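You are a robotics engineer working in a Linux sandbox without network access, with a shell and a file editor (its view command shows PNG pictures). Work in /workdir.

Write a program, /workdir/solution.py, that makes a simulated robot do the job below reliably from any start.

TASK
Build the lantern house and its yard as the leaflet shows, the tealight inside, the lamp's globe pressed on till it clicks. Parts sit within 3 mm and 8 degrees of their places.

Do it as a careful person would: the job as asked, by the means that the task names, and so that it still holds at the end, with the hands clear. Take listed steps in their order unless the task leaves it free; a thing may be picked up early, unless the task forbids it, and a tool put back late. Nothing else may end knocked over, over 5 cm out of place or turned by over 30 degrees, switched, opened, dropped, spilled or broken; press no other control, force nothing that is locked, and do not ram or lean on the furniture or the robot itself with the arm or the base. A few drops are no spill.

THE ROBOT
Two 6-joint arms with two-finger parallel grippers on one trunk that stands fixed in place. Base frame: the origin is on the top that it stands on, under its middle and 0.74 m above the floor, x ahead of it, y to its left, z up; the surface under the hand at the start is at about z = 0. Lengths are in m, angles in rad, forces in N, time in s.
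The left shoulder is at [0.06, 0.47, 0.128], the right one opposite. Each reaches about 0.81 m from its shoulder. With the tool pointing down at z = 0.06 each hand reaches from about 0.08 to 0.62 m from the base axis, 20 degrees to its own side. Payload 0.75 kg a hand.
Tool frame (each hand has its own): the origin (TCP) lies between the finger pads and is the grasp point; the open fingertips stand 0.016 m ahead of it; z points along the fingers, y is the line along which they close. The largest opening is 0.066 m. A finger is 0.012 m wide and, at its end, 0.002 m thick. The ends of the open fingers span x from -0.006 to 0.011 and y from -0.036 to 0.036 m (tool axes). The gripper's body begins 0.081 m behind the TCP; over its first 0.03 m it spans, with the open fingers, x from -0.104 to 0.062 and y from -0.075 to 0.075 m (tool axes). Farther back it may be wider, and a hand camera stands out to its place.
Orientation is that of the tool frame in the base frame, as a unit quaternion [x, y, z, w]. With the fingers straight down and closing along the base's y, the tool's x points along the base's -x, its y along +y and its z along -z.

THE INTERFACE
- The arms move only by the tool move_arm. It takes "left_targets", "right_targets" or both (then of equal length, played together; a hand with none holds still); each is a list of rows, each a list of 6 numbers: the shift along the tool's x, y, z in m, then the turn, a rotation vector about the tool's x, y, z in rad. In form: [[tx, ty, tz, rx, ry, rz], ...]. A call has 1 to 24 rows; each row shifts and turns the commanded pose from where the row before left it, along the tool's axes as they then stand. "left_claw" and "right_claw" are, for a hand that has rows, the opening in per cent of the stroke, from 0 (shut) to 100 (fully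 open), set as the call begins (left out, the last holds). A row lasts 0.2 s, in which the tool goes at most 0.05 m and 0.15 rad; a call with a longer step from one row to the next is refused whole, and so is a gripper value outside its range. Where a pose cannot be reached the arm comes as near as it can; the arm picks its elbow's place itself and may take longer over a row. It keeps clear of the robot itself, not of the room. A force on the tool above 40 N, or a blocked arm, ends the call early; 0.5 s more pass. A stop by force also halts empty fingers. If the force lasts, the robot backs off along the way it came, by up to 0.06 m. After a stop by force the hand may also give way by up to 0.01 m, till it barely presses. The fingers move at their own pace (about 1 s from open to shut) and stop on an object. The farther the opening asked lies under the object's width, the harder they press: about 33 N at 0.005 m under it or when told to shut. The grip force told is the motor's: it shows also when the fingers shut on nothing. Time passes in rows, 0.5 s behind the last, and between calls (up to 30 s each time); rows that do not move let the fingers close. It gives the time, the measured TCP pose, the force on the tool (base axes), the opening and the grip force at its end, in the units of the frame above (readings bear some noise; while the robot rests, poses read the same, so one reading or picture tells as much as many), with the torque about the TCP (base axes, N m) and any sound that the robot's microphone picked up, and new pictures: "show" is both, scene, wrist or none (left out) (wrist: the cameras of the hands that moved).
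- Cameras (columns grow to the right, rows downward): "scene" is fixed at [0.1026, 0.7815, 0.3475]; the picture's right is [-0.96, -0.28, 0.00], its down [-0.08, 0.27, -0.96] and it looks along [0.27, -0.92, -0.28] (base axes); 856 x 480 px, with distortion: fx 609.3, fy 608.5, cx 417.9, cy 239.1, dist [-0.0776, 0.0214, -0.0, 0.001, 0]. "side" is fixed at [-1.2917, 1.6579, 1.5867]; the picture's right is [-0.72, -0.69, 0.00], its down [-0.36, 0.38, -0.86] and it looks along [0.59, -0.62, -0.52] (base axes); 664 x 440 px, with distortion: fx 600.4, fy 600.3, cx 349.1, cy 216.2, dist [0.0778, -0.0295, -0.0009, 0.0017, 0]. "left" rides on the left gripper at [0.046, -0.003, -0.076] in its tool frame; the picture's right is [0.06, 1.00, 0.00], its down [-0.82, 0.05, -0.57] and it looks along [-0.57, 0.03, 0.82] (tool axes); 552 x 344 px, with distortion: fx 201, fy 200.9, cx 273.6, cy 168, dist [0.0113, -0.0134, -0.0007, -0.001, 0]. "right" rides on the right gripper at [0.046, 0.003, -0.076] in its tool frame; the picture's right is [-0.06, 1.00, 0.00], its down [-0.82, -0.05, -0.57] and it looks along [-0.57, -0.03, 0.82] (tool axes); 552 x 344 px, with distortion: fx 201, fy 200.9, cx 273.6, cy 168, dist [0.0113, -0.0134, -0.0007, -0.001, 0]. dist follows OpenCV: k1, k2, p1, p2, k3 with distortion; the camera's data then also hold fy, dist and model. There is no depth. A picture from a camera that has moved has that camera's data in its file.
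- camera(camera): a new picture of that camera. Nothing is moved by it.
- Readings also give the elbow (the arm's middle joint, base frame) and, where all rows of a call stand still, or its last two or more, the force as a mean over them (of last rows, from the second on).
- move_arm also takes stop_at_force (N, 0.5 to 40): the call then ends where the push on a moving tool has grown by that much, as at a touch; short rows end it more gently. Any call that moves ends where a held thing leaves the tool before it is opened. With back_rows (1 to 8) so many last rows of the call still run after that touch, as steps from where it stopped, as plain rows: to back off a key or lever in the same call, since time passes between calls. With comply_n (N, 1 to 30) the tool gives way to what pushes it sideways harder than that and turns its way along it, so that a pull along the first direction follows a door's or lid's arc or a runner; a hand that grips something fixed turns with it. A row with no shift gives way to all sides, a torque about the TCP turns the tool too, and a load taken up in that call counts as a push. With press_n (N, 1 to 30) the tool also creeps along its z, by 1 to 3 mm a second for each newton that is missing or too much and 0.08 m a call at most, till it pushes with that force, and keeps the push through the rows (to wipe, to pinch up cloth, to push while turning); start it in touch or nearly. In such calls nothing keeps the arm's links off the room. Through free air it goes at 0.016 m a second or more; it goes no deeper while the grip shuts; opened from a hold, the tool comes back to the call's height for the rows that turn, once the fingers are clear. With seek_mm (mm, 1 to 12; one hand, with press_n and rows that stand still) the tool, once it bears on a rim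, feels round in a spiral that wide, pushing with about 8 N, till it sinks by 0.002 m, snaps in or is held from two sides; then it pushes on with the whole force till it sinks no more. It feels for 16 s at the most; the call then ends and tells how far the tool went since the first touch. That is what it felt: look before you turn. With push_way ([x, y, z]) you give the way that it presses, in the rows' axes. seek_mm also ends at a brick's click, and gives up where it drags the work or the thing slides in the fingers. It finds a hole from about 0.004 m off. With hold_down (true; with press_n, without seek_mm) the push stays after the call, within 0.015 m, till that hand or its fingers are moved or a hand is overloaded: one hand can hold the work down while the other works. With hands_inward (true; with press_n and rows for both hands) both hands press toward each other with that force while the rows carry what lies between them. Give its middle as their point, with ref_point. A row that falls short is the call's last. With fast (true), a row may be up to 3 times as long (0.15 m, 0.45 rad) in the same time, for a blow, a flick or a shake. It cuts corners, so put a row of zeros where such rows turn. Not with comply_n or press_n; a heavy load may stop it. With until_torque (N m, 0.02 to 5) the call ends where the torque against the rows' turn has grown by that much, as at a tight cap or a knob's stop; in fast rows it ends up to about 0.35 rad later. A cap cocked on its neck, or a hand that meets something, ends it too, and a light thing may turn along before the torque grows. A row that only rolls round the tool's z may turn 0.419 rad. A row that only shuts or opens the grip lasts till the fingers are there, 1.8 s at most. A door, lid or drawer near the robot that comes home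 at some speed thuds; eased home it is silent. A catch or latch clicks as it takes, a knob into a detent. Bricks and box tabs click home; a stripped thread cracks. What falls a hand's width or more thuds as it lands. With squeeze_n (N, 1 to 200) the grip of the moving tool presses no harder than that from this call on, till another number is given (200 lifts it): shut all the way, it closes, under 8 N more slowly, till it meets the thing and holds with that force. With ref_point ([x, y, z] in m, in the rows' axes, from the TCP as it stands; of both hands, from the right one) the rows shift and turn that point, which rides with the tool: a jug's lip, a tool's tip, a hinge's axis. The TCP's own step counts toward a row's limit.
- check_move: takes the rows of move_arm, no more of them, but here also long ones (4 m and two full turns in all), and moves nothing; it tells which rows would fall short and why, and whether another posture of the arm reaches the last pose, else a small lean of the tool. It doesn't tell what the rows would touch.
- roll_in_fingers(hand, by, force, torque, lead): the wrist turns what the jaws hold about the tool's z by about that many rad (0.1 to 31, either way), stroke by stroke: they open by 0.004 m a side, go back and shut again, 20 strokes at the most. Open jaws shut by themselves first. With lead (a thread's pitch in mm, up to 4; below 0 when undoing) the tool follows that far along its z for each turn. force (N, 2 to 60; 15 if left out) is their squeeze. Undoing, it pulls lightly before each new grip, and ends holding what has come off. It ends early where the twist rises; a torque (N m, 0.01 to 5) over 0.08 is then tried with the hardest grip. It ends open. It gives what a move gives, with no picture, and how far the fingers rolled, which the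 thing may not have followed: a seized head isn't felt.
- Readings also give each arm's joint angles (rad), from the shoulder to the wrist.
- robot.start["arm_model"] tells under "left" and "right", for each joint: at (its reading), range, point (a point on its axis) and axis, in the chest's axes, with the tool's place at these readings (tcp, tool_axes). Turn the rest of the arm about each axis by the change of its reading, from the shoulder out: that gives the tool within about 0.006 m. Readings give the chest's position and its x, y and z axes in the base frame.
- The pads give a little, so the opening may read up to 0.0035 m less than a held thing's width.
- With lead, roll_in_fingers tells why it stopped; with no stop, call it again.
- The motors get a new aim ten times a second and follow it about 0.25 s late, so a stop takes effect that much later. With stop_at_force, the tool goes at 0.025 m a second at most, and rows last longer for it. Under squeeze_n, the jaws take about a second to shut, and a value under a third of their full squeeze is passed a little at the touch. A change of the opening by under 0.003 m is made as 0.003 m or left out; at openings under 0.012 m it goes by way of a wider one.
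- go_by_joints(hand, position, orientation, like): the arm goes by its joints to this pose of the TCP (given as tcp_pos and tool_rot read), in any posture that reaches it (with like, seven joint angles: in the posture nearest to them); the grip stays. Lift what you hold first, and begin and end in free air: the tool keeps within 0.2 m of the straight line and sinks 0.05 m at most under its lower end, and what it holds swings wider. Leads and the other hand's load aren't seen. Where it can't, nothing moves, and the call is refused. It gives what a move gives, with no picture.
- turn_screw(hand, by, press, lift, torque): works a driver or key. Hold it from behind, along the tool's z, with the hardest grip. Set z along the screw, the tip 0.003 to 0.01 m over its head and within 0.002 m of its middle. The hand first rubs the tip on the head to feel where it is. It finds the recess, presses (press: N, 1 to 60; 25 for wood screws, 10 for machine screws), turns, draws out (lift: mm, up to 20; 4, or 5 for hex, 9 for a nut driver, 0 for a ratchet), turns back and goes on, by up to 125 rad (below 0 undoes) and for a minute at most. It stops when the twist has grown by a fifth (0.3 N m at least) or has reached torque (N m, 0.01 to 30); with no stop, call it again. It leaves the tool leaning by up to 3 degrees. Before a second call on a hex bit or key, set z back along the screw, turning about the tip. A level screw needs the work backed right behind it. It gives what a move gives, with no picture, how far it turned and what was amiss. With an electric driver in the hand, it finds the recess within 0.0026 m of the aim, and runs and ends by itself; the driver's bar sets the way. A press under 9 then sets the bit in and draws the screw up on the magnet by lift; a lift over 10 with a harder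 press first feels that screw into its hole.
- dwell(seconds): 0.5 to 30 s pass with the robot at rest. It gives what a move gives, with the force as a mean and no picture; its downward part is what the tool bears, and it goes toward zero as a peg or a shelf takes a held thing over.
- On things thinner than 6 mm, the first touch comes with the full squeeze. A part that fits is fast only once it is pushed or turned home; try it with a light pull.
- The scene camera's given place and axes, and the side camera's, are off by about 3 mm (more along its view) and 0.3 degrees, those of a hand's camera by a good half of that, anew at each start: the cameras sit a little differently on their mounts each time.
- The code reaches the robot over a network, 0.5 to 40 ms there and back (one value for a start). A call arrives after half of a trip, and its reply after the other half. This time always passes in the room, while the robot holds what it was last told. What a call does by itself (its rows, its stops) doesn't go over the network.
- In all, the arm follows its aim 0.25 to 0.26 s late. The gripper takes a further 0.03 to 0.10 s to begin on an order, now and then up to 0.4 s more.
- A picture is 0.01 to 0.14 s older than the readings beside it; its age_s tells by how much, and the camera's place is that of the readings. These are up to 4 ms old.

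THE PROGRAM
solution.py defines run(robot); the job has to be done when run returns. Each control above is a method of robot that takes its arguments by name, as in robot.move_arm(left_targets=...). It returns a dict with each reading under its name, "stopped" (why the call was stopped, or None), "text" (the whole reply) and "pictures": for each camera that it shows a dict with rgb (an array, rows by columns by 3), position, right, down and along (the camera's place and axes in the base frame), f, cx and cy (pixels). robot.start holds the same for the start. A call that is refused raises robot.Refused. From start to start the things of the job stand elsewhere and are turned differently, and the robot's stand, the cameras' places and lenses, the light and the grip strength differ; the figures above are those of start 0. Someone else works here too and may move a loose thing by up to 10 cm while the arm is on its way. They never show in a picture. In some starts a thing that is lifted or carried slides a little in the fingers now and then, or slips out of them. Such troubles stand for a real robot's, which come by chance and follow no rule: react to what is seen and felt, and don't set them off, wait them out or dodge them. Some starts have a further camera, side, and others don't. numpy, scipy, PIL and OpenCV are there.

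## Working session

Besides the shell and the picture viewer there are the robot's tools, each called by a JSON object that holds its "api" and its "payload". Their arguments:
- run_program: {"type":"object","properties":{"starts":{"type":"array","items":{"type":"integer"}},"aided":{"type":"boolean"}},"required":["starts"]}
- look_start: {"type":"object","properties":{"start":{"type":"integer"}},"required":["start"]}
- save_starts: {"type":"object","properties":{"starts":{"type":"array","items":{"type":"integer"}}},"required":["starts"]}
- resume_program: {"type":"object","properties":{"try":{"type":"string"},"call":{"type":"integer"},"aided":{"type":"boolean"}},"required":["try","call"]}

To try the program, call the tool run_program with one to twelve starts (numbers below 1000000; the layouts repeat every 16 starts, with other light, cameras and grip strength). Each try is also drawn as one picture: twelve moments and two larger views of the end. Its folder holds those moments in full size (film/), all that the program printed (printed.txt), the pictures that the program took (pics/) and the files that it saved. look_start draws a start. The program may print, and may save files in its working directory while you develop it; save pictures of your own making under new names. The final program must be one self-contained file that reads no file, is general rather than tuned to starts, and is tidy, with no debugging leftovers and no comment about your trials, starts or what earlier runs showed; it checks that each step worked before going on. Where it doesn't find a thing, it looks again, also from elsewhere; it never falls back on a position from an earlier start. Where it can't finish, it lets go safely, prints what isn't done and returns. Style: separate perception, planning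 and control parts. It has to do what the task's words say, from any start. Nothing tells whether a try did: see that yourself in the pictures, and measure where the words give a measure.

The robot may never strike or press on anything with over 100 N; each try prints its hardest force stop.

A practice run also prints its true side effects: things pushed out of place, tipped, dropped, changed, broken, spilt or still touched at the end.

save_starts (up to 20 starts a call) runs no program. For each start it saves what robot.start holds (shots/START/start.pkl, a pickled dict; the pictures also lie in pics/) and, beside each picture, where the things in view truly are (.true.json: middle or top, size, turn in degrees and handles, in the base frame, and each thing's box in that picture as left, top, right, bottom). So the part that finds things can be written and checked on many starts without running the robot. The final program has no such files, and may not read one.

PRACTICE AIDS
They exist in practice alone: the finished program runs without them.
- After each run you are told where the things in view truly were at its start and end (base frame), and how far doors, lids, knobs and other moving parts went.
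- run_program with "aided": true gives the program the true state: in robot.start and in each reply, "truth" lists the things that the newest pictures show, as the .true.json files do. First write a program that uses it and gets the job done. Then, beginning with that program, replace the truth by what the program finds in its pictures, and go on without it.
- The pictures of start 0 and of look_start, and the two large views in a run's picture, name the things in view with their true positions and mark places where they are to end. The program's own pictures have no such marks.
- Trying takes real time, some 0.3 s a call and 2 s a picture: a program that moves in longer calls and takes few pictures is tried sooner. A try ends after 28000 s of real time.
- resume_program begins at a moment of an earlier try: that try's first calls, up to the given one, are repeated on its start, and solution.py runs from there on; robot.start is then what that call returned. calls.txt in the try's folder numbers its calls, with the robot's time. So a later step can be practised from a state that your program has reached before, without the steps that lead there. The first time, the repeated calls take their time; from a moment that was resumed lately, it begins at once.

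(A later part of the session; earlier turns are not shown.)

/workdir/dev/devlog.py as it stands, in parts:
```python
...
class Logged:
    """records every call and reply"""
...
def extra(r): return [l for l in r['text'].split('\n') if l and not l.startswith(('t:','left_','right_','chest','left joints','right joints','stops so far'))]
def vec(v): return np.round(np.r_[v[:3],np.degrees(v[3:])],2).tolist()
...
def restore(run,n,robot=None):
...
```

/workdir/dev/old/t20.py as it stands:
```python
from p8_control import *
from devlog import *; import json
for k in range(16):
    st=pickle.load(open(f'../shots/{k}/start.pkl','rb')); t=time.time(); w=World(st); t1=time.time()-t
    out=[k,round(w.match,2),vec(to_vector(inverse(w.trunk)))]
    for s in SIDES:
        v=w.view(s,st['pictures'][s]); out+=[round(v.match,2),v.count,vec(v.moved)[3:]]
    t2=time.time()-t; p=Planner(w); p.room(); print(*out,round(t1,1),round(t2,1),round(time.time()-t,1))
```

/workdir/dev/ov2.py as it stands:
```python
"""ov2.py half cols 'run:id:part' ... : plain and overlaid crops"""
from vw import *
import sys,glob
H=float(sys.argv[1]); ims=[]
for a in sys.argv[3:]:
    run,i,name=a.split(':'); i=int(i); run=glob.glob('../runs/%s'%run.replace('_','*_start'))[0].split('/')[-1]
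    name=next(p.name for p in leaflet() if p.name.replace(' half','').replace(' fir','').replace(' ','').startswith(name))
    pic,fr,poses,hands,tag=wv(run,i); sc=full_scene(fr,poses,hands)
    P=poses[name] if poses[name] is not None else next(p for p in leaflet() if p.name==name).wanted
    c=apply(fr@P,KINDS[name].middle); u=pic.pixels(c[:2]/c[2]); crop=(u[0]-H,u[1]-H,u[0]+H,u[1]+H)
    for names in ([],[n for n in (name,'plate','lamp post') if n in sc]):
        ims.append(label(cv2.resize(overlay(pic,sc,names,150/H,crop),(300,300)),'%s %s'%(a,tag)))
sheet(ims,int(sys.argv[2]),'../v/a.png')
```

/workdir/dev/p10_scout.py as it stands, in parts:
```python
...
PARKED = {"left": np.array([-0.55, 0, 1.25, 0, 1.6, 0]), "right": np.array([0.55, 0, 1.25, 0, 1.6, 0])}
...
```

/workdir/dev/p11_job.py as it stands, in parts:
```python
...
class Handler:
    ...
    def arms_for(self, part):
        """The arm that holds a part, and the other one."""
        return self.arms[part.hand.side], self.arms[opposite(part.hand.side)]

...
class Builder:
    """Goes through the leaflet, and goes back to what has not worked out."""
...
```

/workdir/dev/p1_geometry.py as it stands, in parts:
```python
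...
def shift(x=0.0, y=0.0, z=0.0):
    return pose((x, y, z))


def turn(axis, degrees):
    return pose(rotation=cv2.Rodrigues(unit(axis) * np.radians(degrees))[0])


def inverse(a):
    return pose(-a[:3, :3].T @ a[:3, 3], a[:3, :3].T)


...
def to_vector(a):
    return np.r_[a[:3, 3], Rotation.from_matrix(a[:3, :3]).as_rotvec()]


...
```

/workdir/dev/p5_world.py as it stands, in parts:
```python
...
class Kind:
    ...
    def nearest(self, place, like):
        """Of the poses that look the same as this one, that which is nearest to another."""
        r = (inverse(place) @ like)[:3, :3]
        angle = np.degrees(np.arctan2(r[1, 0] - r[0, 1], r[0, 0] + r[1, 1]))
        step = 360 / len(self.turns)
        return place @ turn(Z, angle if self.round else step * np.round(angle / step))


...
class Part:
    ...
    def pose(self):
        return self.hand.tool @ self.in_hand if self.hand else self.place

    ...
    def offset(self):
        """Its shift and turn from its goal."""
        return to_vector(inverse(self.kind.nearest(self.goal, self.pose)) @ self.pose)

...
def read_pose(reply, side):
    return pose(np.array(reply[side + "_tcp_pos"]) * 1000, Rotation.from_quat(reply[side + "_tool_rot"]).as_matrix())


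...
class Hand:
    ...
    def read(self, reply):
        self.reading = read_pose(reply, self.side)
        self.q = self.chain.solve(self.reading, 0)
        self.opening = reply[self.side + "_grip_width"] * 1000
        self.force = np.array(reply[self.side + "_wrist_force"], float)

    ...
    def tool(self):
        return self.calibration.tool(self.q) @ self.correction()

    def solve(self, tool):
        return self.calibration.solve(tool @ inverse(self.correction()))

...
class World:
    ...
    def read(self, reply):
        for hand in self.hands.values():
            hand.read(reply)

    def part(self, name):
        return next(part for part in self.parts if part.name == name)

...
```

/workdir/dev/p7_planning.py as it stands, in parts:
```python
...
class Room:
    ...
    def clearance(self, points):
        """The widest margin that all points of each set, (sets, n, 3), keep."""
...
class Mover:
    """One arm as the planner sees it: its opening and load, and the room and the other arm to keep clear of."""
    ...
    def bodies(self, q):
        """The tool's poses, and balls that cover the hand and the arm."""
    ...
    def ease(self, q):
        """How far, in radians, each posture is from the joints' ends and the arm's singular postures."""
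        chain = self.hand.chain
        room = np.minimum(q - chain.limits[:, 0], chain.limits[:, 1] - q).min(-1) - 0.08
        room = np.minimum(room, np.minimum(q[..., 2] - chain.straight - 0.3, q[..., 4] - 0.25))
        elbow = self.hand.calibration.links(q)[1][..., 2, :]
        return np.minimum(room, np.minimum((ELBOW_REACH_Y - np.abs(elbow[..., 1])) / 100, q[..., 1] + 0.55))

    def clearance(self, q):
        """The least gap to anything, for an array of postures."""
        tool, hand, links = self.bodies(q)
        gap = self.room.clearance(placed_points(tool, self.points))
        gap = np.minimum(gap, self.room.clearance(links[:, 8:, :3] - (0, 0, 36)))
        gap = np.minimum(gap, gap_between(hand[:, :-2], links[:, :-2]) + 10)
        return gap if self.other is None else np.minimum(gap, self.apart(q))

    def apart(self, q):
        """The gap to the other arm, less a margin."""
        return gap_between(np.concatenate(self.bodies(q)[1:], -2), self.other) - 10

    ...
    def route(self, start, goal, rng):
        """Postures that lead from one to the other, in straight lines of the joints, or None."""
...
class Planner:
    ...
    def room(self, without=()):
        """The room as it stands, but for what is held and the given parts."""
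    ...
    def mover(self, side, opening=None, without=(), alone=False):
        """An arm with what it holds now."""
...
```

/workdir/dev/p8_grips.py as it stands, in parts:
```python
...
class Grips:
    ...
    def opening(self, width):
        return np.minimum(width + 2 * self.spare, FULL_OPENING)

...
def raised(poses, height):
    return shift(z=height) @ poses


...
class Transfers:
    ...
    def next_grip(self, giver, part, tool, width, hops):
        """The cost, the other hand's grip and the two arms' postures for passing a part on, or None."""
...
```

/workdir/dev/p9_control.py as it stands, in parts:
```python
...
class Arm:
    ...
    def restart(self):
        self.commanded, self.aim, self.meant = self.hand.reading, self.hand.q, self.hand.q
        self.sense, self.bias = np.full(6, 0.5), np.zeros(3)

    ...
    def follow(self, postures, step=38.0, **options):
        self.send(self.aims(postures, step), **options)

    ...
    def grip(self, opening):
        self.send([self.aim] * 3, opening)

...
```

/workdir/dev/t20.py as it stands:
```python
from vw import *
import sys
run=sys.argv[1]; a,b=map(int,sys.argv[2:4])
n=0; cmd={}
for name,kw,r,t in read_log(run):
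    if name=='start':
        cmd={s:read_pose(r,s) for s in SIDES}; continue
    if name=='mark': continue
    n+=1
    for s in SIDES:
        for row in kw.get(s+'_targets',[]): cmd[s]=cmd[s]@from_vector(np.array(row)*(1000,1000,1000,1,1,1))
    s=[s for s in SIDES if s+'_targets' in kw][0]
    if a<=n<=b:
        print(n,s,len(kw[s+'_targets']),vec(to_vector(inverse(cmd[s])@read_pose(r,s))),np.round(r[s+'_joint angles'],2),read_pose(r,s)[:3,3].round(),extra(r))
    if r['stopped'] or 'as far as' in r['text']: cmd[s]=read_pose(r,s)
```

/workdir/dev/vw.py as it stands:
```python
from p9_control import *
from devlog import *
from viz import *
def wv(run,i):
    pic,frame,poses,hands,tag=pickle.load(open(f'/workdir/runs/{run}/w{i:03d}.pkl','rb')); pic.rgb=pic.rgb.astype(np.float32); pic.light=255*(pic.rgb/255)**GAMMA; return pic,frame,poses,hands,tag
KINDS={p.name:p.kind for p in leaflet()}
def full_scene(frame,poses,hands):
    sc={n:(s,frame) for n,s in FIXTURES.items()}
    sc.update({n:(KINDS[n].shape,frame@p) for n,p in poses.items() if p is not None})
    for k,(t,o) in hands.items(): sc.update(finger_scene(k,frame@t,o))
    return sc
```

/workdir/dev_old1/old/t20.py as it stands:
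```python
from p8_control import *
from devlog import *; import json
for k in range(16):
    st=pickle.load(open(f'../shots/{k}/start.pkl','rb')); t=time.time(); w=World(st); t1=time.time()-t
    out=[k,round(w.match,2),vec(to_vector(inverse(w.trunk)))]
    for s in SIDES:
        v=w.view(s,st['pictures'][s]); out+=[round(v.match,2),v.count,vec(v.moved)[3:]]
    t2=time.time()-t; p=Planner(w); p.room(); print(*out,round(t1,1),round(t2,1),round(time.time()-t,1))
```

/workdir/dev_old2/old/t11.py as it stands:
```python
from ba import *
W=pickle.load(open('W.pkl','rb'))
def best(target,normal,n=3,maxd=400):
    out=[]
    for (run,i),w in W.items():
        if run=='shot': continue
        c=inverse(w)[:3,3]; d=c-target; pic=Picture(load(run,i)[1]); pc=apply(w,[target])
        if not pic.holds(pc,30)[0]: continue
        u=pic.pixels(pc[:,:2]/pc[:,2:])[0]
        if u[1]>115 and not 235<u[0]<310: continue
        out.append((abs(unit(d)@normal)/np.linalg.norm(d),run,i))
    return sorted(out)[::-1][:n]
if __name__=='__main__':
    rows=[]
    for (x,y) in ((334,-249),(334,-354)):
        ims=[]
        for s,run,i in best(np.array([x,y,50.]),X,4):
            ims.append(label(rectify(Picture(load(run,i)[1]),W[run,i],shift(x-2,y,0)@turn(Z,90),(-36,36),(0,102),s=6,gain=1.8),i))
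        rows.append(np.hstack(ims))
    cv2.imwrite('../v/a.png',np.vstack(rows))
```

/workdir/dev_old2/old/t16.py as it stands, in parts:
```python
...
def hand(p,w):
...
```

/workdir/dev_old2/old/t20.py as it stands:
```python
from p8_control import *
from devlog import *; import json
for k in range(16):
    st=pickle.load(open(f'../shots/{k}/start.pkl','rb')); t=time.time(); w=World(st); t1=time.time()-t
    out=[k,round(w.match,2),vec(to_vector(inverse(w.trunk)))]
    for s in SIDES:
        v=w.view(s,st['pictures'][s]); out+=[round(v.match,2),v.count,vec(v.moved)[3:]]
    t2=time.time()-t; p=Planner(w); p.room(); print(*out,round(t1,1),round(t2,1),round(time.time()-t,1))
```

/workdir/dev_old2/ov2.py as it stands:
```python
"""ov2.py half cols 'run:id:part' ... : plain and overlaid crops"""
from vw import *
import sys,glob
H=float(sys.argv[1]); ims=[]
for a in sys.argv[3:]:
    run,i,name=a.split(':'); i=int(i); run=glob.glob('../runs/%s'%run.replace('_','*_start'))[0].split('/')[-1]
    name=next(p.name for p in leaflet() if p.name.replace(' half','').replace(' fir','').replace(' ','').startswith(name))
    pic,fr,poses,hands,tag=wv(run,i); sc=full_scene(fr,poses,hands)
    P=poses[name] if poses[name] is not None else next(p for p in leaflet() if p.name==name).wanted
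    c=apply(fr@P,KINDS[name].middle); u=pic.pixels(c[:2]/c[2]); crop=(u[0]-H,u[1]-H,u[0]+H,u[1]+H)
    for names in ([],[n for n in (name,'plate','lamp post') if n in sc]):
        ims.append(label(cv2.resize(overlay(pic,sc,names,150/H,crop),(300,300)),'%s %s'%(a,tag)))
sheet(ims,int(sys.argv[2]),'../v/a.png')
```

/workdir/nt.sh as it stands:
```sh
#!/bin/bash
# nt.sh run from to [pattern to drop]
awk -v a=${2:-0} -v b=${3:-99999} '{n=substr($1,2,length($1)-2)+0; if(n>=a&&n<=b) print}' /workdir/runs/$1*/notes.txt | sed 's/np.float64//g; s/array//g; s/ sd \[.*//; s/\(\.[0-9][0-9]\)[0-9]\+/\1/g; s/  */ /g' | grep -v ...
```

```bash
cd /workdir/dev; cat > t23.py <<'E'
from p11_job import *
import sys
for run,n,name in (('026_start75',283,'pointed fir half 1'),('026_start75',286,'pointed fir half 1'),('026_start72',53,'tealight')):
    b=restore(run,n); h=b.handler; part=b.world.part(name); grips=GRIPS[part.kind]
    giver,taker=h.arms_for(part); print(run,n,giver.side,giver.hand.q,taker.hand.q, part.middle,taker.hand.opening)
    for hops in (1,2):
        plan=h.transfers.next_grip(part.hand.side,part,inverse(part.in_hand),part.width,hops)
        if plan: break
    _,index,postures=plan; grip,width=grips.tools[index],grips.widths[index]
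    m=b.planner.mover(taker.side,max(taker.hand.opening,grips.opening(width+6)))
    for back in range(100,30,-20):
        q=taker.hand.solve(part.pose@grip@shift(z=-back)); tool,hand,links=m.bodies(q[None])
        print(back,q,tool[0,:3,3],'ease %.2f'%m.ease(q),'clear',m.clearance(q[None]),'apart',m.apart(q[None]),m.route(taker.hand.q,q,b.planner.rng) is not None)
    print('start',m.clearance(taker.hand.q[None]))
b=restore('026_start72',36); h=b.handler; part=b.world.part('tealight'); print(vec(part.offset()),vec(to_vector(inverse(part.in_hand))))
goal=part.kind.nearest(part.goal,part.pose); m=Mover(part.hand,b.planner.room([part]),GRIPS[TEALIGHT].opening(37))
for a in range(-30,31,5):
    t=goal@turn(Z,a)@inverse(part.in_hand); q=part.hand.solve(np.array([t,raised(t,2),raised(t,17)])); print(a,m.ease(q),m.clearance(q),t[:3,2])
E
python3 t23.py; python3 ov2.py 70 4 026_72:11:tealight 026_72:12:tealight 026_72:13:tealight 026_72:14:tealight
```

```text
026_start75 283 right [1.07 0.62 1.27 1.01 1.34 1.37] [-0.54 -0.01  1.26 -0.01  1.6   0.01] [-225.23   58.56  117.6 ] 13.6
100 [-1.9  -0.21  2.13  0.74  1.12 -1.67] [-299.65  111.8   182.39] ease 0.34 clear [26.] apart [38.12] True
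80 [-1.85 -0.18  2.15  0.76  1.06 -1.68] [-289.22  103.98  167.22] ease 0.37 clear [19.34] apart [19.34] True
60 [-1.81 -0.14  2.16  0.79  0.99 -1.7 ] [-278.8    96.16  152.05] ease 0.41 clear [1.29] apart [1.29] True
40 [-1.77 -0.1   2.18  0.82  0.93 -1.71] [-268.37   88.35  136.88] ease 0.45 clear [-15.24] apart [-15.24] False
start [26.]
026_start75 286 right [ 1.51  0.72  1.17 -1.03  1.02 -1.62] [-0.54 -0.01  1.26 -0.02  1.6   0.01] [-97.8  105.64  87.27] 13.6
100 [-0.52  0.52  1.28 -0.65  1.79  2.21] [-11.54 145.47 146.8 ] ease 0.33 clear [26.] apart [38.12] True
80 [-0.54  0.5   1.36 -0.66  1.73  2.22] [-24.02 139.42 132.38] ease 0.39 clear [19.34] apart [19.34] True
60 [-0.56  0.49  1.42 -0.66  1.67  2.24] [-36.49 133.37 117.97] ease 0.45 clear [1.29] apart [1.29] True
40 [-0.59  0.49  1.48 -0.67  1.61  2.25] [-48.97 127.32 103.56] ease 0.51 clear [-15.24] apart [-15.24] False
start [26.]
026_start72 53 left [-1.1   0.19  2.3  -2.55  0.73  0.88] [ 0.54 -0.    1.24  0.    1.61  0.  ] [-200.14   31.37  133.27] 50.0
100 [ 0.83  0.59  2.46  2.36  1.84 -2.61] [-200.87  -70.78  104.67] ease 0.28 clear [-1.] apart [50.28] False
80 [ 0.88  0.57  2.42  2.42  1.79 -2.57] [-200.51  -51.66  110.51] ease 0.33 clear [-1.] apart [31.23] False
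60 [ 0.92  0.56  2.37  2.47  1.74 -2.54] [-200.15  -32.54  116.36] ease 0.38 clear [0.] apart [12.78] True
40 [ 0.96  0.55  2.32  2.51  1.68 -2.52] [-199.79  -13.41  122.21] ease 0.44 clear [-4.29] apart [-4.29] False
start [26.]
[-0.55, 1.83, 10.81, -3.49, 1.76, -0.0] [-1.33, -3.29, 22.91, 154.91, 87.09, -4.83]
-30 [ 0.01 -0.   -0.09] [-1. -1. -1.] [ 0.03  0.06 -1.  ]
-25 [-0.   -0.01 -0.1 ] [-1. -1.  0.] [ 0.02  0.06 -1.  ]
-20 [-0.01 -0.02 -0.11] [-1. -1.  1.] [ 0.02  0.06 -1.  ]
-15 [-0.02 -0.03 -0.12] [-1. -1.  1.] [ 0.01  0.07 -1.  ]
-10 [-0.03 -0.04 -0.12] [0. 1. 5.] [ 0.01  0.07 -1.  ]
-5 [-0.04 -0.05 -0.12] [1. 1. 8.] [ 0.    0.07 -1.  ]
0 [-0.06 -0.07 -0.12] [ 1.  3. 12.] [-0.01  0.07 -1.  ]
5 [-0.07 -0.09 -0.12] [1. 3. 8.] [-0.01  0.07 -1.  ]
10 [-0.09 -0.11 -0.12] [0. 1. 8.] [-0.02  0.06 -1.  ]
15 [-0.12 -0.12 -0.12] [0. 0. 5.] [-0.02  0.06 -1.  ]
20 [-0.12 -0.12 -0.12] [-1. -1.  1.] [-0.03  0.06 -1.  ]
25 [-0.12 -0.12 -0.12] [-1. -1. -1.] [-0.03  0.06 -1.  ]
30 [-0.12 -0.12 -0.12] [-1. -1. -1.] [-0.04  0.05 -1.  ]
```

View /workdir/v/a.png

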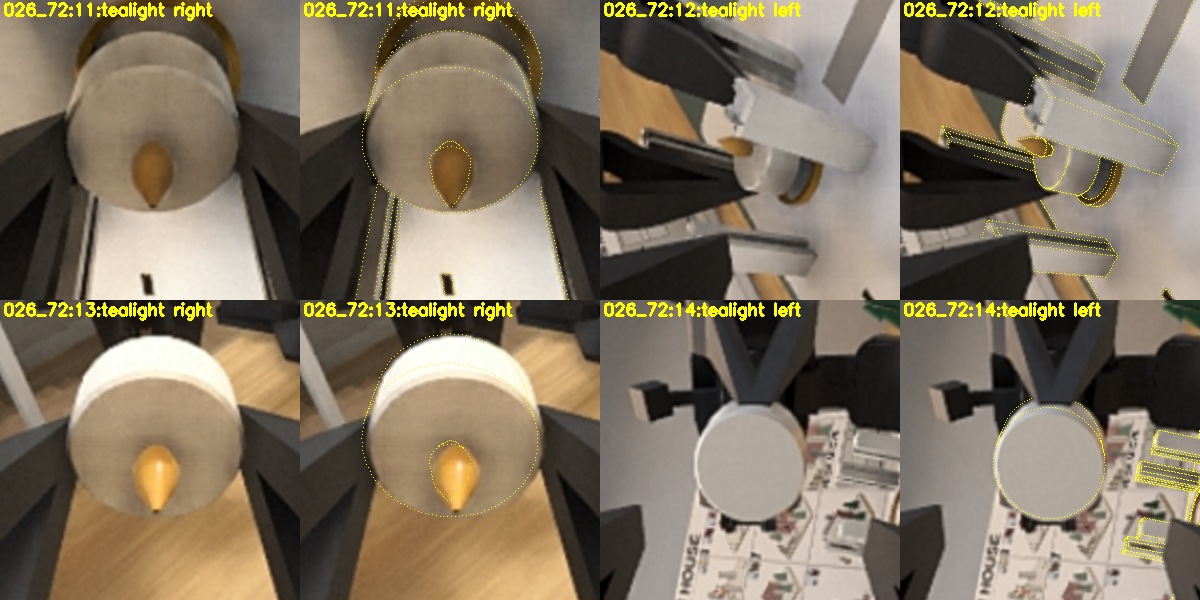

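```bash
cd /workdir; ./nt.sh 026_start72 787 908 ' (darkness) ' | cut -c1-150 | awk '!/miss/ || NR<45'; cd dev; python3 t20.py 026_start72 816 830
```

```text
[787] ===== roof 2228s
[790] view 175 left m 0.86 n 250 [0.11, -0.17, 119.0, 0.0, 0.0, -0.01]
[792] view 176 left m 0.82 n 291 [0.04, -0.03, 178.0, 0.0, 0.0, 0.03]
[792] fit roof m 0.53 n 248 [-2.38, 0.87, 0.1, 0.17, -0.57, -0.9]
[792] fit roof m 0.78 n 330 [-3.68, -0.29, -0.03, 0.08, 0.09, -0.23]
[792] fit roof m 0.54 n 244 [-0.21, -0.82, 0.13, -0.16, 0.55, -0.92]
[792] fit roof m 0.50 n 209 [-0.01, 0.2, 0.22, 0.08, 0.16, 0.05]
[792] fit roof m 0.86 n 362 [0.14, 0.76, 0.12, -0.11, -0.31, -0.05]
[792] fit roof m 0.85 n 358 [0.01, 0.01, 0.01, -0.06, -0.15, 0.01]
[792] find roof ((2.44), 0.85, 358, ([-172.36, 76.69, 42.01]), ([-0., -0., 1.]))
[792] plan roof left 1.83 direct 1.83 [ 0. 0. 45.7] [ 0.61 0. -0.79]
[795] view 177 left m 0.84 n 377 [0.1, -0.03, 233.0, 0.0, 0.0, 0.04]
[795] fit roof m 0.99 n 240 [0.2, -0.14, -0.69, 0.1, 0.19, 0.04]
[795] fit roof m 0.98 n 236 [-0.02, 0.01, -0.48, 0.03, 0.03, 0.01]
[797] miss [10.45 -3.93 12.95]
[798] miss [ 2.17 -0.32 4.52]
[799] miss [ 2.9 -0.49 4.55]
[800] miss [3.21 0.38 4.6 ]
[801] miss [2.77 0.11 4.23]
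[802] miss [1.9 0.39 4.84]
[803] miss [3.61 0.06 3.79]
[804] miss [ 2.87 -0.47 3.65]
[805] miss [3.42 0.07 3.37]
[806] miss [ 3.7 -0.17 4.21]
[807] miss [3.02 0.35 4.05]
[808] miss [3.89 0.53 3.24]
[809] closed roof 13.00 13
[814] view 178 left m 0.99 n 147 [0.08, -0.35, 42.0, 0.0, 0.0, 0.04]
[816] view 179 right m 0.86 n 326 [0.0, -0.06, 180.0, 0.0, 0.0, 0.04]
[816] fit roof m 0.82 n 318 [0.07, -2.29, 0.95, -0.49, -0.35, 0.09]
[817] miss [10.79 -1.08 16.43]
[818] miss [ 3.27 -0.34 8.86]
[819] miss [3.62 1.2 4.93]
[820] miss [ 2.95 -0.93 8.21]
[821] miss [ 3.04 -0.53 9.72]
[822] miss [2.42 0.44 9.57]
[823] miss [2.66 0.6 7.42]
[824] miss [ 2.92 -0.93 8.39]
[825] lower 85.00 [3.13 0.69 4.93]
[827] wiggled [ 2.52 1.12 10.48]
[829] wiggled [1.29 0. 8.87]
[830] view 180 left m 0.99 n 155 [0.11, -0.15, 67.0, 0.0, 0.0, 0.03]
[831] view 181 right m 0.91 n 320 [-0.01, -0.06, 164.0, 0.0, 0.0, 0.04]
[831] fit roof m 0.86 n 283 [-0.92, -0.09, -1.05, -1.03, -0.2, 0.42]
[831] set roof 0 [-0.73, 0.48, 10.74, -0.12, -1.82, 0.67]
[833] view 182 left m 0.98 n 151 [0.02, -0.26, 52.0, 0.0, 0.0, 0.05]
[834] view 183 right m 0.86 n 328 [-0.0, -0.06, 172.0, 0.0, 0.0, 0.04]
[834] fit roof m 0.80 n 293 [0.09, -0.11, -0.19, -0.17, 0.48, 0.24]
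[843] lower 85.00 [3.94 0.76 6.28]
[845] wiggled [ 4.11 -0.85 8.74]
[847] wiggled [ 1.28 -0.08 7.23]
[848] view 184 left m 0.99 n 157 [0.01, -0.21, 69.0, 0.0, 0.0, 0.07]
[849] view 185 right m 0.91 n 326 [0.03, -0.02, 166.0, 0.0, 0.0, 0.03]
[849] fit roof m 0.85 n 283 [0.04, 0.16, 0.15, -0.22, -0.36, -0.27]
[849] set roof 0 [0.66, 1.15, 10.5, 0.52, -1.81, -0.2]
[851] view 186 left m 1.00 n 150 [0.09, -0.28, 53.0, 0.0, 0.0, 0.07]
[852] view 187 right m 0.87 n 342 [0.0, -0.03, 176.0, 0.0, 0.0, 0.06]
[852] fit roof m 0.79 n 290 [-0.36, 0.13, -0.07, -0.22, 0.33, -0.07]
[861] lower 85.00 [3.2 0.83 8.18]
[863] wiggled [1.71 0.37 4.68]
[865] wiggled [-0.05 0.59 5.7 ]
[866] view 188 left m 0.97 n 152 [0.12, -0.19, 64.0, 0.0, 0.0, 0.02]
[867] view 189 right m 0.90 n 321 [0.01, -0.02, 158.0, 0.0, 0.0, 0.04]
[867] fit roof m 0.84 n 276 [0.22, -0.17, 0.17, 0.06, -0.51, 0.05]
[867] set roof 0 [0.0, 0.02, 8.6, 0.65, -1.89, 0.28]
[869] view 190 left m 0.99 n 150 [0.14, -0.26, 49.0, 0.0, 0.0, 0.06]
[870] view 191 right m 0.89 n 344 [0.04, -0.0, 181.0, 0.0, 0.0, 0.02]
[870] fit roof m 0.85 n 318 [0.19, -0.07, 0.08, -0.06, 0.42, 0.02]
[879] lower 85.00 [3.37 0.03 6.75]
[881] wiggled [ 2.12 -0.34 9.92]
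[883] wiggled [-0.13 1.02 5.13]
[884] view 192 left m 0.96 n 149 [0.09, -0.14, 69.0, 0.0, 0.0, 0.01]
[885] view 193 right m 0.92 n 331 [0.01, -0.02, 164.0, 0.0, 0.0, 0.04]
[885] fit roof m 0.82 n 264 [-0.13, 0.09, -0.35, -0.02, -0.42, -0.03]
[885] set roof 0 [-1.72, 0.07, 7.7, 0.74, -1.64, 0.02]
[887] view 194 left m 0.99 n 146 [0.18, -0.3, 53.0, 0.0, 0.0, 0.04]
[888] view 195 right m 0.90 n 345 [0.02, -0.01, 180.0, 0.0, 0.0, 0.03]
[888] fit roof m 0.81 n 290 [-0.34, 0.04, 0.23, -0.15, 0.48, 0.03]
[897] lower 85.00 [ 3.65 -0.13 6.26]
[899] wiggled [3.77 0.15 5.31]
[901] wiggled [ 0.63 0.23 -0.08]
[902] lower 81.00 [ 1.04 -1.26 1.64]
[903] view 196 left m 0.95 n 155 [0.11, -0.13, 69.0, 0.0, 0.0, 0.02]
[904] view 197 right m 0.92 n 312 [0.04, -0.02, 148.0, 0.0, 0.0, 0.02]
[904] fit roof m 0.85 n 278 [0.44, 0.04, -0.0, -0.49, 0.39, -0.31]
[904] set roof 0 [0.68, 0.69, 0.73, -0.06, -1.26, -0.12]
[907] view 198 left m 0.97 n 209 [0.14, -0.3, 73.0, 0.0, 0.0, 0.03]
[908] view 199 right m 0.91 n 311 [0.04, -0.02, 148.0, 0.0, 0.0, 0.02]
[908] fit roof m 0.85 n 222 [0.65, 0.16, -0.16, 0.03, -0.28, -0.01]
[908] RESULT roof [0.74 0.16 0.28]
[908] ===== chimney 2609s
816 right 1 [6.21, 4.5, 6.26, -0.76, 0.63, 0.66] [ 0.84 -0.03  0.    1.83 -0.04  0.74 -1.15] [ 368. -135.  197.] []
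817 left 12 [15.04, -9.81, -21.5, 1.56, 1.9, 0.66] [0.77 0.75 0.   0.79 0.47 1.12 2.19] [463. -34. 159.] []
818 left 11 [15.26, -10.28, -21.64, 1.59, 2.19, 0.82] [0.78 0.71 0.   0.88 0.48 1.06 2.16] [455. -32. 151.] []
819 left 13 [12.22, -10.68, -19.0, 1.38, 1.79, 0.67] [0.78 0.72 0.   0.89 0.48 1.06 2.16] [456. -31. 147.] []
820 left 13 [15.12, -9.98, -21.04, 1.61, 2.01, 0.74] [0.78 0.72 0.   0.88 0.48 1.07 2.17] [455. -33. 150.] []
821 left 13 [16.12, -10.05, -22.15, 1.67, 2.12, 0.84] [0.78 0.71 0.   0.88 0.48 1.07 2.16] [455. -33. 152.] []
822 left 13 [15.75, -9.43, -22.32, 1.69, 1.94, 0.77] [0.78 0.71 0.   0.89 0.48 1.06 2.16] [454. -32. 152.] []
823 left 13 [13.96, -9.61, -20.89, 1.62, 2.01, 0.74] [0.78 0.71 0.   0.89 0.48 1.06 2.16] [454. -32. 150.] []
824 left 13 [15.49, -10.0, -21.01, 1.66, 2.01, 0.59] [0.78 0.71 0.   0.88 0.48 1.06 2.17] [455. -33. 151.] []
825 left 3 [12.84, -10.13, -18.63, 1.57, 1.78, 0.61] [0.78 0.72 0.   0.91 0.49 1.04 2.15] [455. -32. 141.] []
826 left 24 [11.34, -11.42, -21.82, 1.76, 2.04, 0.54] [0.78 0.71 0.   0.91 0.49 1.04 2.15] [455. -31. 147.] []
827 left 5 [8.94, -10.47, -15.32, 1.25, 1.63, 0.31] [0.78 0.71 0.   0.91 0.49 1.05 2.15] [454. -31. 146.] []
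828 left 24 [11.18, -11.04, -19.32, 1.42, 2.2, 0.61] [0.78 0.71 0.   0.91 0.49 1.05 2.14] [454. -32. 144.] []
829 left 7 [7.41, -10.53, -8.75, 0.92, 1.32, -0.01] [0.78 0.71 0.   0.9  0.49 1.05 2.15] [453. -32. 144.] []
830 left 1 [7.27, -10.52, -8.73, 0.92, 1.32, -0.01] [0.78 0.71 0.   0.9  0.49 1.05 2.15] [453. -32. 144.] []
```

```bash
cd /workdir/dev; python3 t20.py 026_start64 486 600 | grep -E "left .*\[ ?0.5[0-9] +-?0\.(0[0-9]| ) |stopped" | cut -c1-150; cd ..; cat > dev/x_sync.py <<'E'
import sys; sys.path.insert(0,'/workdir/dev')
from p11_job import *
def run(robot):
    b=Builder(Logged(robot)); R=b.crew.arms['right']; L=b.crew.arms['left']; ch=R.hand.chain
    def off(tag):
        for k in range(2):
            for a in (R,L):
                a.follow([PARKED[a.side]+0.15]); a.follow([PARKED[a.side]])
        print(tag,[vec(to_vector(inverse(a.commanded)@a.hand.reading)) for a in (R,L)])
    off('first'); off('again')
    def short():
        R.follow([np.array([1.2,0,2.0,0,1.5,1.6]),np.array([1.2,0.1,2.2,0,1.6,1.6])])
        try: R.follow([np.array([1.2,0.05,2.45,0,1.6,1.6])],15)
        except Trouble as e: print(e,extra(R.reply))
    for mode in ('reading','back','reading'):
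        short()
        r=R.reply; before=R.hand.reading; t=before if mode=='reading' else before@shift(z=-10)
        try:
            r=robot.go_by_joints(hand='right',position=(t[:3,3]/1000).tolist(),orientation=Rotation.from_matrix(t[:3,:3]).as_quat().tolist(),like=r['right_joint angles'])
            print(extra(r),r['stopped'],r['t']-R.reply['t'],vec(to_vector(inverse(t)@read_pose(r,'right')))); b.world.read(r); R.restart()
            if mode=='back': R.commanded=t
        except robot.Refused as e: print('REFUSED',e)
        R.follow([np.array([1.2,0,2.0,0,1.5,1.6])]); off(mode)
    # go_by_joints at the parked place, where the arm sags
    for a in (R,L):
        r=a.reply if a is R else r; t=a.hand.reading
        r=robot.go_by_joints(hand=a.side,position=(t[:3,3]/1000).tolist(),orientation=Rotation.from_matrix(t[:3,:3]).as_quat().tolist(),like=L.reply[a.side+'_joint angles'])
        print(a.side,extra(r),vec(to_vector(inverse(t)@read_pose(r,a.side)))); b.world.read(r); a.restart(); a.commanded=t
    off('parked')
E
cp dev/x_sync.py solution.py
```

```text
487 left 14 [1.39, -0.08, 13.18, 1.12, 1.34, 0.37] [ 0.54 -0.    0.    1.27  0.02  1.59 -0.01] [402. 262. 327.] []
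515 left 20 [1.22, -0.03, 12.92, 0.87, 1.29, 0.41] [ 0.54 -0.    0.    1.27  0.01  1.59 -0.01] [403. 262. 327.] []
532 left 24 [-1.89, -0.06, 9.44, 0.85, 0.86, -0.07] [ 0.54  0.    0.    1.26  0.01  1.6  -0.01] [403. 261. 327.] []
560 right 17 [3.55, -253.11, -32.71, 30.74, 4.15, -31.66] [0.96 0.25 0.   1.54 0.62 1.44 1.68] [205. -64. 176.] ['stopped in row 7 (right hand): the h
595 left 24 [1.41, -0.27, 16.22, 1.03, 2.28, -0.33] [ 0.54  0.01  0.    1.26  0.02  1.59 -0.01] [405. 260. 325.] []
```

{"api": "run_program", "payload": {"starts": [0]}}

```text
start 0: the program ran to its end; ended at 120 s after 62 calls; force stops 0; side effects: none; picture: runs/028_start0/film.png
truly, at the start (base frame, m): battery tealight middle [0.277, -0.23, 0.027], turned -68.0 degrees; door wall middle [0.264, 0.286, 0.041], turned -90.0 degrees; two window wall middle [0.332, 0.286, 0.041], turned -90.0 degrees; short wall middle [0.4, 0.286, 0.041], turned -90.0 degrees; short wall middle [0.468, 0.286, 0.041], turned -90.0 degrees; picket fence middle [0.264, 0.176, 0.031], turned -90.0 degrees; picket fence middle [0.332, 0.176, 0.031], turned -90.0 degrees; picket fence middle [0.4, 0.176, 0.031], turned -90.0 degrees; tabbed fir half middle [0.334, -0.249, 0.052], turned -90.0 degrees; pointed fir half middle [0.334, -0.354, 0.049], turned -90.0 degrees; tabbed fir half middle [0.402, -0.249, 0.052], turned -90.0 degrees; pointed fir half middle [0.402, -0.354, 0.049], turned -90.0 degrees; tabbed fir half middle [0.47, -0.249, 0.052], turned -90.0 degrees; pointed fir half middle [0.47, -0.354, 0.049], turned -90.0 degrees; lamp post middle [0.254, -0.294, 0.052], turned -90.0 degrees; snowy roof middle [0.129, -0.15, 0.033], turned 173.0 degrees
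truly, at the end (base frame, m): battery tealight middle [0.277, -0.23, 0.027], turned -68.0 degrees; door wall middle [0.264, 0.286, 0.041], turned -90.0 degrees; two window wall middle [0.332, 0.286, 0.041], turned -90.0 degrees; short wall middle [0.4, 0.286, 0.041], turned -90.0 degrees; short wall middle [0.468, 0.286, 0.041], turned -90.0 degrees; picket fence middle [0.264, 0.176, 0.031], turned -90.0 degrees; picket fence middle [0.332, 0.176, 0.031], turned -90.0 degrees; picket fence middle [0.4, 0.176, 0.031], turned -90.0 degrees; tabbed fir half middle [0.334, -0.249, 0.052], turned -90.0 degrees; pointed fir half middle [0.334, -0.354, 0.049], turned -90.0 degrees; tabbed fir half middle [0.402, -0.249, 0.052], turned -90.0 degrees; pointed fir half middle [0.402, -0.354, 0.049], turned -90.0 degrees; tabbed fir half middle [0.47, -0.249, 0.052], turned -90.0 degrees; pointed fir half middle [0.47, -0.354, 0.049], turned -90.0 degrees; lamp post middle [0.254, -0.294, 0.052], turned -90.0 degrees; snowy roof middle [0.129, -0.15, 0.033], turned 173.0 degrees
first [[1.3, 1.33, 11.01, -0.16, 1.58, 0.1], [1.75, 4.24, 10.32, 0.58, 1.77, -0.15]]
again [[1.38, 1.11, 11.19, -0.14, 1.57, 0.21], [3.03, 3.28, 11.58, 0.27, 1.87, 0.01]]
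the right arm was stopped: None ["right hand out of reach, approached as far as the arm can: row 4 (row 4: the arm would meet the robot's body; short by 0.008 m and 0.017 rad)"]
REFUSED it found no way there; nothing moved
reading [[2.31, -4.01, 8.91, -0.61, 1.68, 0.43], [3.74, 3.04, 11.24, 0.09, 1.79, -0.22]]
the right arm was stopped: None ["right hand out of reach, approached as far as the arm can: row 4 (row 4: the arm would meet the robot's body; short by 0.007 m and 0.017 rad)"]
[] None 0.7999999999999972 [-0.24, -0.45, 3.67, 0.08, -0.12, 0.05]
back [[1.23, 1.3, 18.42, -0.23, 2.64, 0.03], [3.62, 3.75, 10.96, 0.36, 1.85, -0.15]]
the right arm was stopped: None ["right hand out of reach, approached as far as the arm can: row 4 (row 4: the arm would meet the robot's body; short by 0.008 m and 0.017 rad)"]
REFUSED it found no way there; nothing moved
reading [[3.4, -1.84, 8.22, -0.83, 1.98, 0.36], [4.37, 3.05, 11.98, 0.41, 1.94, -0.01]]
right [] [-0.27, -0.6, -0.14, 0.25, -0.05, -0.04]
left [] [-0.15, -0.26, 0.05, 0.0, 0.0, 0.0]
parked [[1.8, 0.94, 18.33, 0.02, 2.96, -0.12], [1.7, 2.43, 19.31, -0.28, 3.24, 0.15]]
```

```bash
cd /workdir/dev; cat p3_vision.py; cat ed.py; cat t11.py
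```

```text
from p2_models import *
#--
# =====================================================================================
# Perception: matching the shapes' edges to a picture
# =====================================================================================

GAMMA = 2.2
EDGE_NOISE = 0.7
PALE = [MATERIAL[name] for name in ("wax", "cup", "snow", "post")]
FICKLE = [MATERIAL[name] for name in ("unknown", "globe")]


class Picture:
    """A camera's picture and lens. The camera's frame is x right, y down, z along its view."""

    def __init__(self, data):
        self.rgb = np.asarray(data["rgb"], np.float32)
        self.light = 255 * (self.rgb / 255) ** GAMMA
        self.height, self.width = self.rgb.shape[:2]
        self.f = float(data["f"])
        self.lens = np.array([[self.f, 0, data["cx"]], [0, data.get("fy", self.f), data["cy"]], [0, 0, 1]])
        self.distortion = np.array(data.get("dist", np.zeros(5)), float)
        axes = np.array([data["right"], data["down"], data["along"]], float).T
        self.told = pose(np.array(data["position"]) * 1000, Rotation.from_matrix(axes).as_matrix())
        corners = self.flat([(0, 0), (self.width, 0), (0, self.height), (self.width, self.height)])
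        self.extent = np.abs(corners).max(0) * 1.05

    def pixels(self, flat):
        """Pixel places of points given on the plane z = 1."""
        k1, k2, p1, p2, k3 = self.distortion
        x, y = flat[..., 0], flat[..., 1]
        r = x * x + y * y
        scale = 1 + r * (k1 + r * (k2 + r * k3))
        u = x * scale + 2 * p1 * x * y + p2 * (r + 2 * x * x)
        v = y * scale + p1 * (r + 2 * y * y) + 2 * p2 * x * y
        return np.stack([u * self.lens[0, 0] + self.lens[0, 2], v * self.lens[1, 1] + self.lens[1, 2]], -1)

    def flat(self, pixels):
        points = np.array(pixels, float).reshape(-1, 1, 2)
        stop = (cv2.TERM_CRITERIA_COUNT, 15, 0)
        return cv2.undistortPointsIter(points, self.lens, self.distortion, None, None, stop).reshape(-1, 2)

    def holds(self, points, margin=4):
        """Which points, given in the camera's frame, lie within the picture."""
        flat = points[:, :2] / np.maximum(points[:, 2:], 1e-6)
        ahead = (points[:, 2] > 20) & (np.abs(flat) < self.extent).all(1)
        u, v = self.pixels(np.where(ahead[:, None], flat, 0)).T
        return ahead & (u > margin) & (u < self.width - 1 - margin) & (v > margin) & (v < self.height - 1 - margin)

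    def sample(self, image, flat):
        at = self.pixels(flat).astype(np.float32).reshape(len(flat), -1, 2)
        values = cv2.remap(image, at, None, cv2.INTER_LINEAR, borderMode=cv2.BORDER_REPLICATE)
        return values.reshape(*flat.shape[:-1], -1)


def cast(scene, flat):
    """What the rays through these points meet. A scene maps names to a shape and its pose in the camera's frame."""
    rays = np.c_[flat, np.ones(len(flat))]
    depth = np.full(len(rays), np.inf)
    material = np.zeros(len(rays), int)
    owner = np.full(len(rays), -1)
    normal = np.zeros((len(rays), 3))
    for i, (shape, place) in enumerate(scene.values()):
        d, m, n = shape.cast(inverse(place)[:3, 3], rays @ place[:3, :3])
        nearer = d < depth
        depth[nearer], material[nearer], owner[nearer] = d[nearer], m[nearer], i
        normal[nearer] = n[nearer] @ place[:3, :3].T
    return depth, material, owner, normal


def edge_points(picture, scene, names, gap=3.5, blind=()):
    """Points on the named shapes' visible edges, about `gap` pixels apart, where the material changes."""
    order = list(scene)
    parts = []
    for name in names:
        shape, place = scene[name]
        sight = inverse(place)[:3, 3] - shape.points
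        a = np.einsum("ij,ij->i", sight, shape.normal_a) > 0
        b = np.einsum("ij,ij->i", sight, shape.normal_b) > 0
        bend = np.einsum("ij,ij->i", shape.normal_a, shape.normal_b)
        index = np.flatnonzero((a != b) | (a & b & ((bend < 0.85) | (bend > 0.9999))))
        points = apply(place, shape.points[index])
        inside = picture.holds(points)
        index, points = index[inside], points[inside]
        flat = points[:, :2] / points[:, 2:]
        tangent = shape.tangents[index] @ place[:3, :3].T
        run = (tangent[:, :2] - flat * tangent[:, 2:]) / points[:, 2:]
        length = np.linalg.norm(run, axis=1) * shape.steps[index] * picture.f
        keep = shape.rank[index] < length / gap
        across = unit(run[keep])[:, ::-1] * (1, -1)
        parts.append((np.full(keep.sum(), order.index(name)), shape.points[index[keep]], points[keep, 2], flat[keep], across))
    owner, local, depth, flat, across = (np.concatenate(column) for column in zip(*parts))
    seen = cast(scene, flat)[0] > depth - 1.0
    owner, local, depth, flat, across = (a[seen] for a in (owner, local, depth, flat, across))
    offsets = np.array([-3.0, -0.8, 0.8, 3.0])[:, None, None] / picture.f
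    far, material, beside = (a.reshape(4, -1) for a in cast(scene, (flat + offsets * across).reshape(-1, 2))[:3])
    robot = np.isin(material, [MATERIAL[name] for name in blind])
    contrast = PALETTE[material[2]] - PALETTE[material[1]]
    faint = np.isin(material[1:3], PALE).all(0) & np.isin(material[1:3], PALE[:2]).any(0) & (material[1] != material[2])
    contrast[faint] = 30
    keep = np.linalg.norm(contrast, axis=1) > 45
    keep &= ~(robot & (far < depth + 4)).any(0)
    keep &= (beside[1] == owner) | (beside[2] == owner)
    lone = (material[0] == material[1]) & (material[2] == material[3])
    vague = faint | (robot | np.isin(material, FICKLE))[1:3].any(0)
    found = dict(owner=owner, local=local, contrast=contrast, lone=lone, vague=vague, across=across)
    return {key: value[keep] for key, value in found.items()}


def find_edges(picture, flat, edges, reach, step=0.5):
    """For each edge point, how many pixels off the nearest fitting edge lies, and how clear it is."""
    offsets = np.arange(-reach - 3.5, reach + 3.5 + step / 2, step)
    across = edges["across"][:, None] / picture.f
    line = flat[:, None] + offsets[None, :, None] * across
    along = across[..., ::-1] * (1, -1)
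    light = sum(picture.sample(picture.light, line + k * along) for k in (-1, 0, 1)) / 3
    colours = 255 * (light / 255) ** (1 / GAMMA)
    change, offsets = colours[:, 4:] - colours[:, :-4], offsets[2:-2]
    size = np.linalg.norm(edges["contrast"], axis=1)[:, None]
    strength = np.einsum("ijk,ik->ij", change, edges["contrast"]) / size
    whole = np.linalg.norm(change, axis=2)
    strength = np.where(edges["vague"][:, None], whole, np.where(strength > 0.6 * whole, strength, 0.3 * whole))
    strength /= size
    before, middle, after = strength[:, 3:-5], strength[:, 4:-4], strength[:, 5:-3]
    peaks = (middle >= before) & (middle > after) & (middle > 0.12)
    merit = np.where(peaks, np.minimum(middle, 0.6) * np.exp(-0.7 * (offsets[4:-4] / reach) ** 2), 0)
    rows, best = np.arange(len(flat)), merit.argmax(1) + 4
    # The lens blurs light, not grey levels: the edge lies where the light changes fastest.
    rise = light[:, 4:] - light[:, :-4]
    rise = np.einsum("ijk,ik->ij", rise, rise[rows, best])
    near = best[:, None] + np.arange(-2, 3)
    top = near[rows, rise[rows[:, None], near].argmax(1)]
    a, b, c = (rise[rows, top + k] for k in (-1, 0, 1))
    off = offsets[top] + step * np.clip(0.5 * (a - c) / np.minimum(a - 2 * b + c, -1e-6), -0.5, 0.5)
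    return off, np.where(merit.max(1) > 0, np.clip(strength[rows, best] / 0.35, 0, 1), 0)


class Fit:
    """Moves the named shapes as one till their edges lie on those of one or more pictures.

    A view is a picture, a scene and the pose, in that camera's frame, of the frame in which
    the motion is reckoned. `spread` is the covariance of that motion before looking.
    """

    def __init__(self, views, names, spread, blind=("hand", "arm"), gap=3.5):
        self.views, self.names, self.blind, self.gap = views, names, blind, gap
        self.prior = np.linalg.inv(spread)
        self.spread = spread
        self.motion = np.eye(4)
        self.match, self.count, self.expected = 0.0, 0, 0

    def scene(self, view, motion=None):
        _, scene, frame = view
        change = frame @ (self.motion if motion is None else motion) @ inverse(frame)
        return {name: (shape, change @ place if name in self.names else place)
                for name, (shape, place) in scene.items()}

    def _edges(self, gap):
        """Per view: the picture, the frame, the edge points and where they lie in that frame, unmoved."""
        out = []
        for view in self.views:
            picture, scene, frame = view
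            edges = edge_points(picture, self.scene(view), [n for n in self.names if n in scene], gap, self.blind)
            places = np.array([inverse(frame) @ place for _, place in scene.values()])[edges["owner"]]
            if len(places):
                points = np.einsum("nij,nj->ni", places[:, :3, :3], edges["local"]) + places[:, :3, 3]
                out.append((picture, frame, edges, points))
        return out

    def _scores(self, seen, motions, blur):
        """How well each of many motions fits, at a given sharpness."""
        turns = Rotation.from_rotvec(motions[:, 3:]).as_matrix()
        total, count = np.zeros(len(motions)), 1e-6
        for picture, frame, edges, points in seen:
            rotations = (frame[:3, :3] @ turns).astype(np.float32)
            moved = points.astype(np.float32) @ rotations.transpose(0, 2, 1)
            moved += apply(frame, motions[:, :3])[:, None].astype(np.float32)
            flat = np.clip(moved[..., :2] / np.maximum(moved[..., 2:], 1), -picture.extent, picture.extent)
            at = picture.pixels(flat).astype(np.float32)
            soft = cv2.GaussianBlur(picture.rgb, (0, 0), blur)
            across = (edges["across"] * (1 + blur)).astype(np.float32)
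            ahead, behind = (cv2.remap(soft, at + k * across, None, cv2.INTER_NEAREST,
                                       borderMode=cv2.BORDER_REPLICATE) for k in (1, -1))
            change = ahead - behind
            size = np.linalg.norm(edges["contrast"], axis=1)
            strength = np.einsum("hnk,nk->hn", change, (edges["contrast"] / size[:, None]).astype(np.float32))
            whole = np.sqrt(np.einsum("hnk,hnk->hn", change, change))
            strength = np.where(edges["vague"], 0.5 * whole, 2 * strength - whole)
            total += np.clip(strength / size, -0.1, 0.5).sum(1)
            count += len(points)
        return total / count

    def search(self, tries=1200, blurs=(4.0, 2.5, 1.5, 1.0)):
        """Coarse to fine, tries many motions out of the prior and keeps the best."""
        seen = self._edges(2 * self.gap)
        if not seen:
            return self
        rng = np.random.default_rng(0)
        root = np.linalg.cholesky(self.spread)
        sway = sum(self._slopes(p, f, e, x)[1].T @ self._slopes(p, f, e, x)[1] for p, f, e, x in seen)
        sway /= sum(len(x) for *_, x in seen)
        motions = np.r_[[to_vector(self.motion)], rng.normal(size=(tries, 6)) @ root.T]
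        for blur in blurs:
            jitter = np.linalg.cholesky(np.linalg.inv(2 * self.prior + 4 * sway / blur ** 2))
            for _ in range(2):
                cost = 0.002 * np.einsum("hi,ij,hj->h", motions, self.prior, motions)
                best = motions[np.argsort(cost - self._scores(seen, motions, blur))[:12]]
                motions = np.r_[best, np.repeat(best, 25, 0) + rng.normal(size=(300, 6)) @ jitter.T]
        self.motion = from_vector(motions[0])
        return self

    def _slopes(self, picture, frame, edges, points):
        """Where the points show, and how many pixels they go across their edges for a small motion."""
        place = frame @ self.motion
        seen = apply(place, points)
        flat = seen[:, :2] / seen[:, 2:]
        across = edges["across"]
        pull = np.c_[across, -np.einsum("ij,ij->i", across, flat)] * picture.f / seen[:, 2:] @ place[:3, :3]
        return flat, np.c_[pull, np.cross(points, pull)]

    def support(self):
        """How much speaks for the motion found: edges met, less edges missed and how unlikely it is."""
        motion = to_vector(self.motion)
        return self.count - 0.3 * (self.expected - self.count) - 2 * motion @ self.prior @ motion

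    def refine(self, reaches=(5.0, 3.0, 2.0)):
        """Robust least squares on the nearest edges."""
        for reach in reaches:
            slopes, offs, weights = [np.zeros((0, 6))], [[]], [[]]
            for picture, frame, edges, points in self._edges(self.gap):
                flat, slope = self._slopes(picture, frame, edges, points)
                off, clear = find_edges(picture, flat, edges, reach)
                slopes.append(slope)
                offs.append(off)
                weights.append(clear * np.where(edges["lone"], 1, 0.5) * np.where(edges["vague"], 0.4, 1))
            slope, off, weight = map(np.concatenate, (slopes, offs, weights))
            so_far, step = to_vector(self.motion), np.zeros(6)
            for width in np.geomspace(reach, 0.25 * reach, 6):
                trust = weight / (1 + ((off - slope @ step) / width) ** 2) ** 2
                information = slope.T @ (slope * trust[:, None]) / EDGE_NOISE ** 2
                pull = slope.T @ (trust * off) / EDGE_NOISE ** 2
                step = np.linalg.solve(information + self.prior, pull - self.prior @ so_far)
            self.motion = self.motion @ from_vector(step)
        self.spread = np.linalg.inv(information + self.prior)
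        self.count = int(np.sum((weight > 0) & (np.abs(off - slope @ step) < 0.9)))
        self.expected, self.match = len(off), self.count / max(len(off), 1)
        return self
def rep(f,a,b,n=1):
    s=open(f).read()
    assert s.count(a)>=1,(f,a[:60])
    assert n==0 or s.count(a)==n,(f,a[:60],s.count(a))
    open(f,'w').write(s.replace(a,b))
from p11_job import *
from devlog import *
from vw import wv, full_scene
import p5_world; p5_world.note=print
def mk(run,i):
    pic,fr,poses,hands,tag=wv(run,i)
    return View(pic,fr,{k:(s,inverse(fr)@p) for k,(s,p) in full_scene(fr,poses,hands).items()})
if __name__=='__main__':
  b=restore('016_start0',36); part=b.world.parts[0]
  for ids in ((0,),(0,1)):
    h=part.in_hand; b.scout.refit_held(part,[mk('016_start0',i) for i in ids]); part.in_hand=h
```

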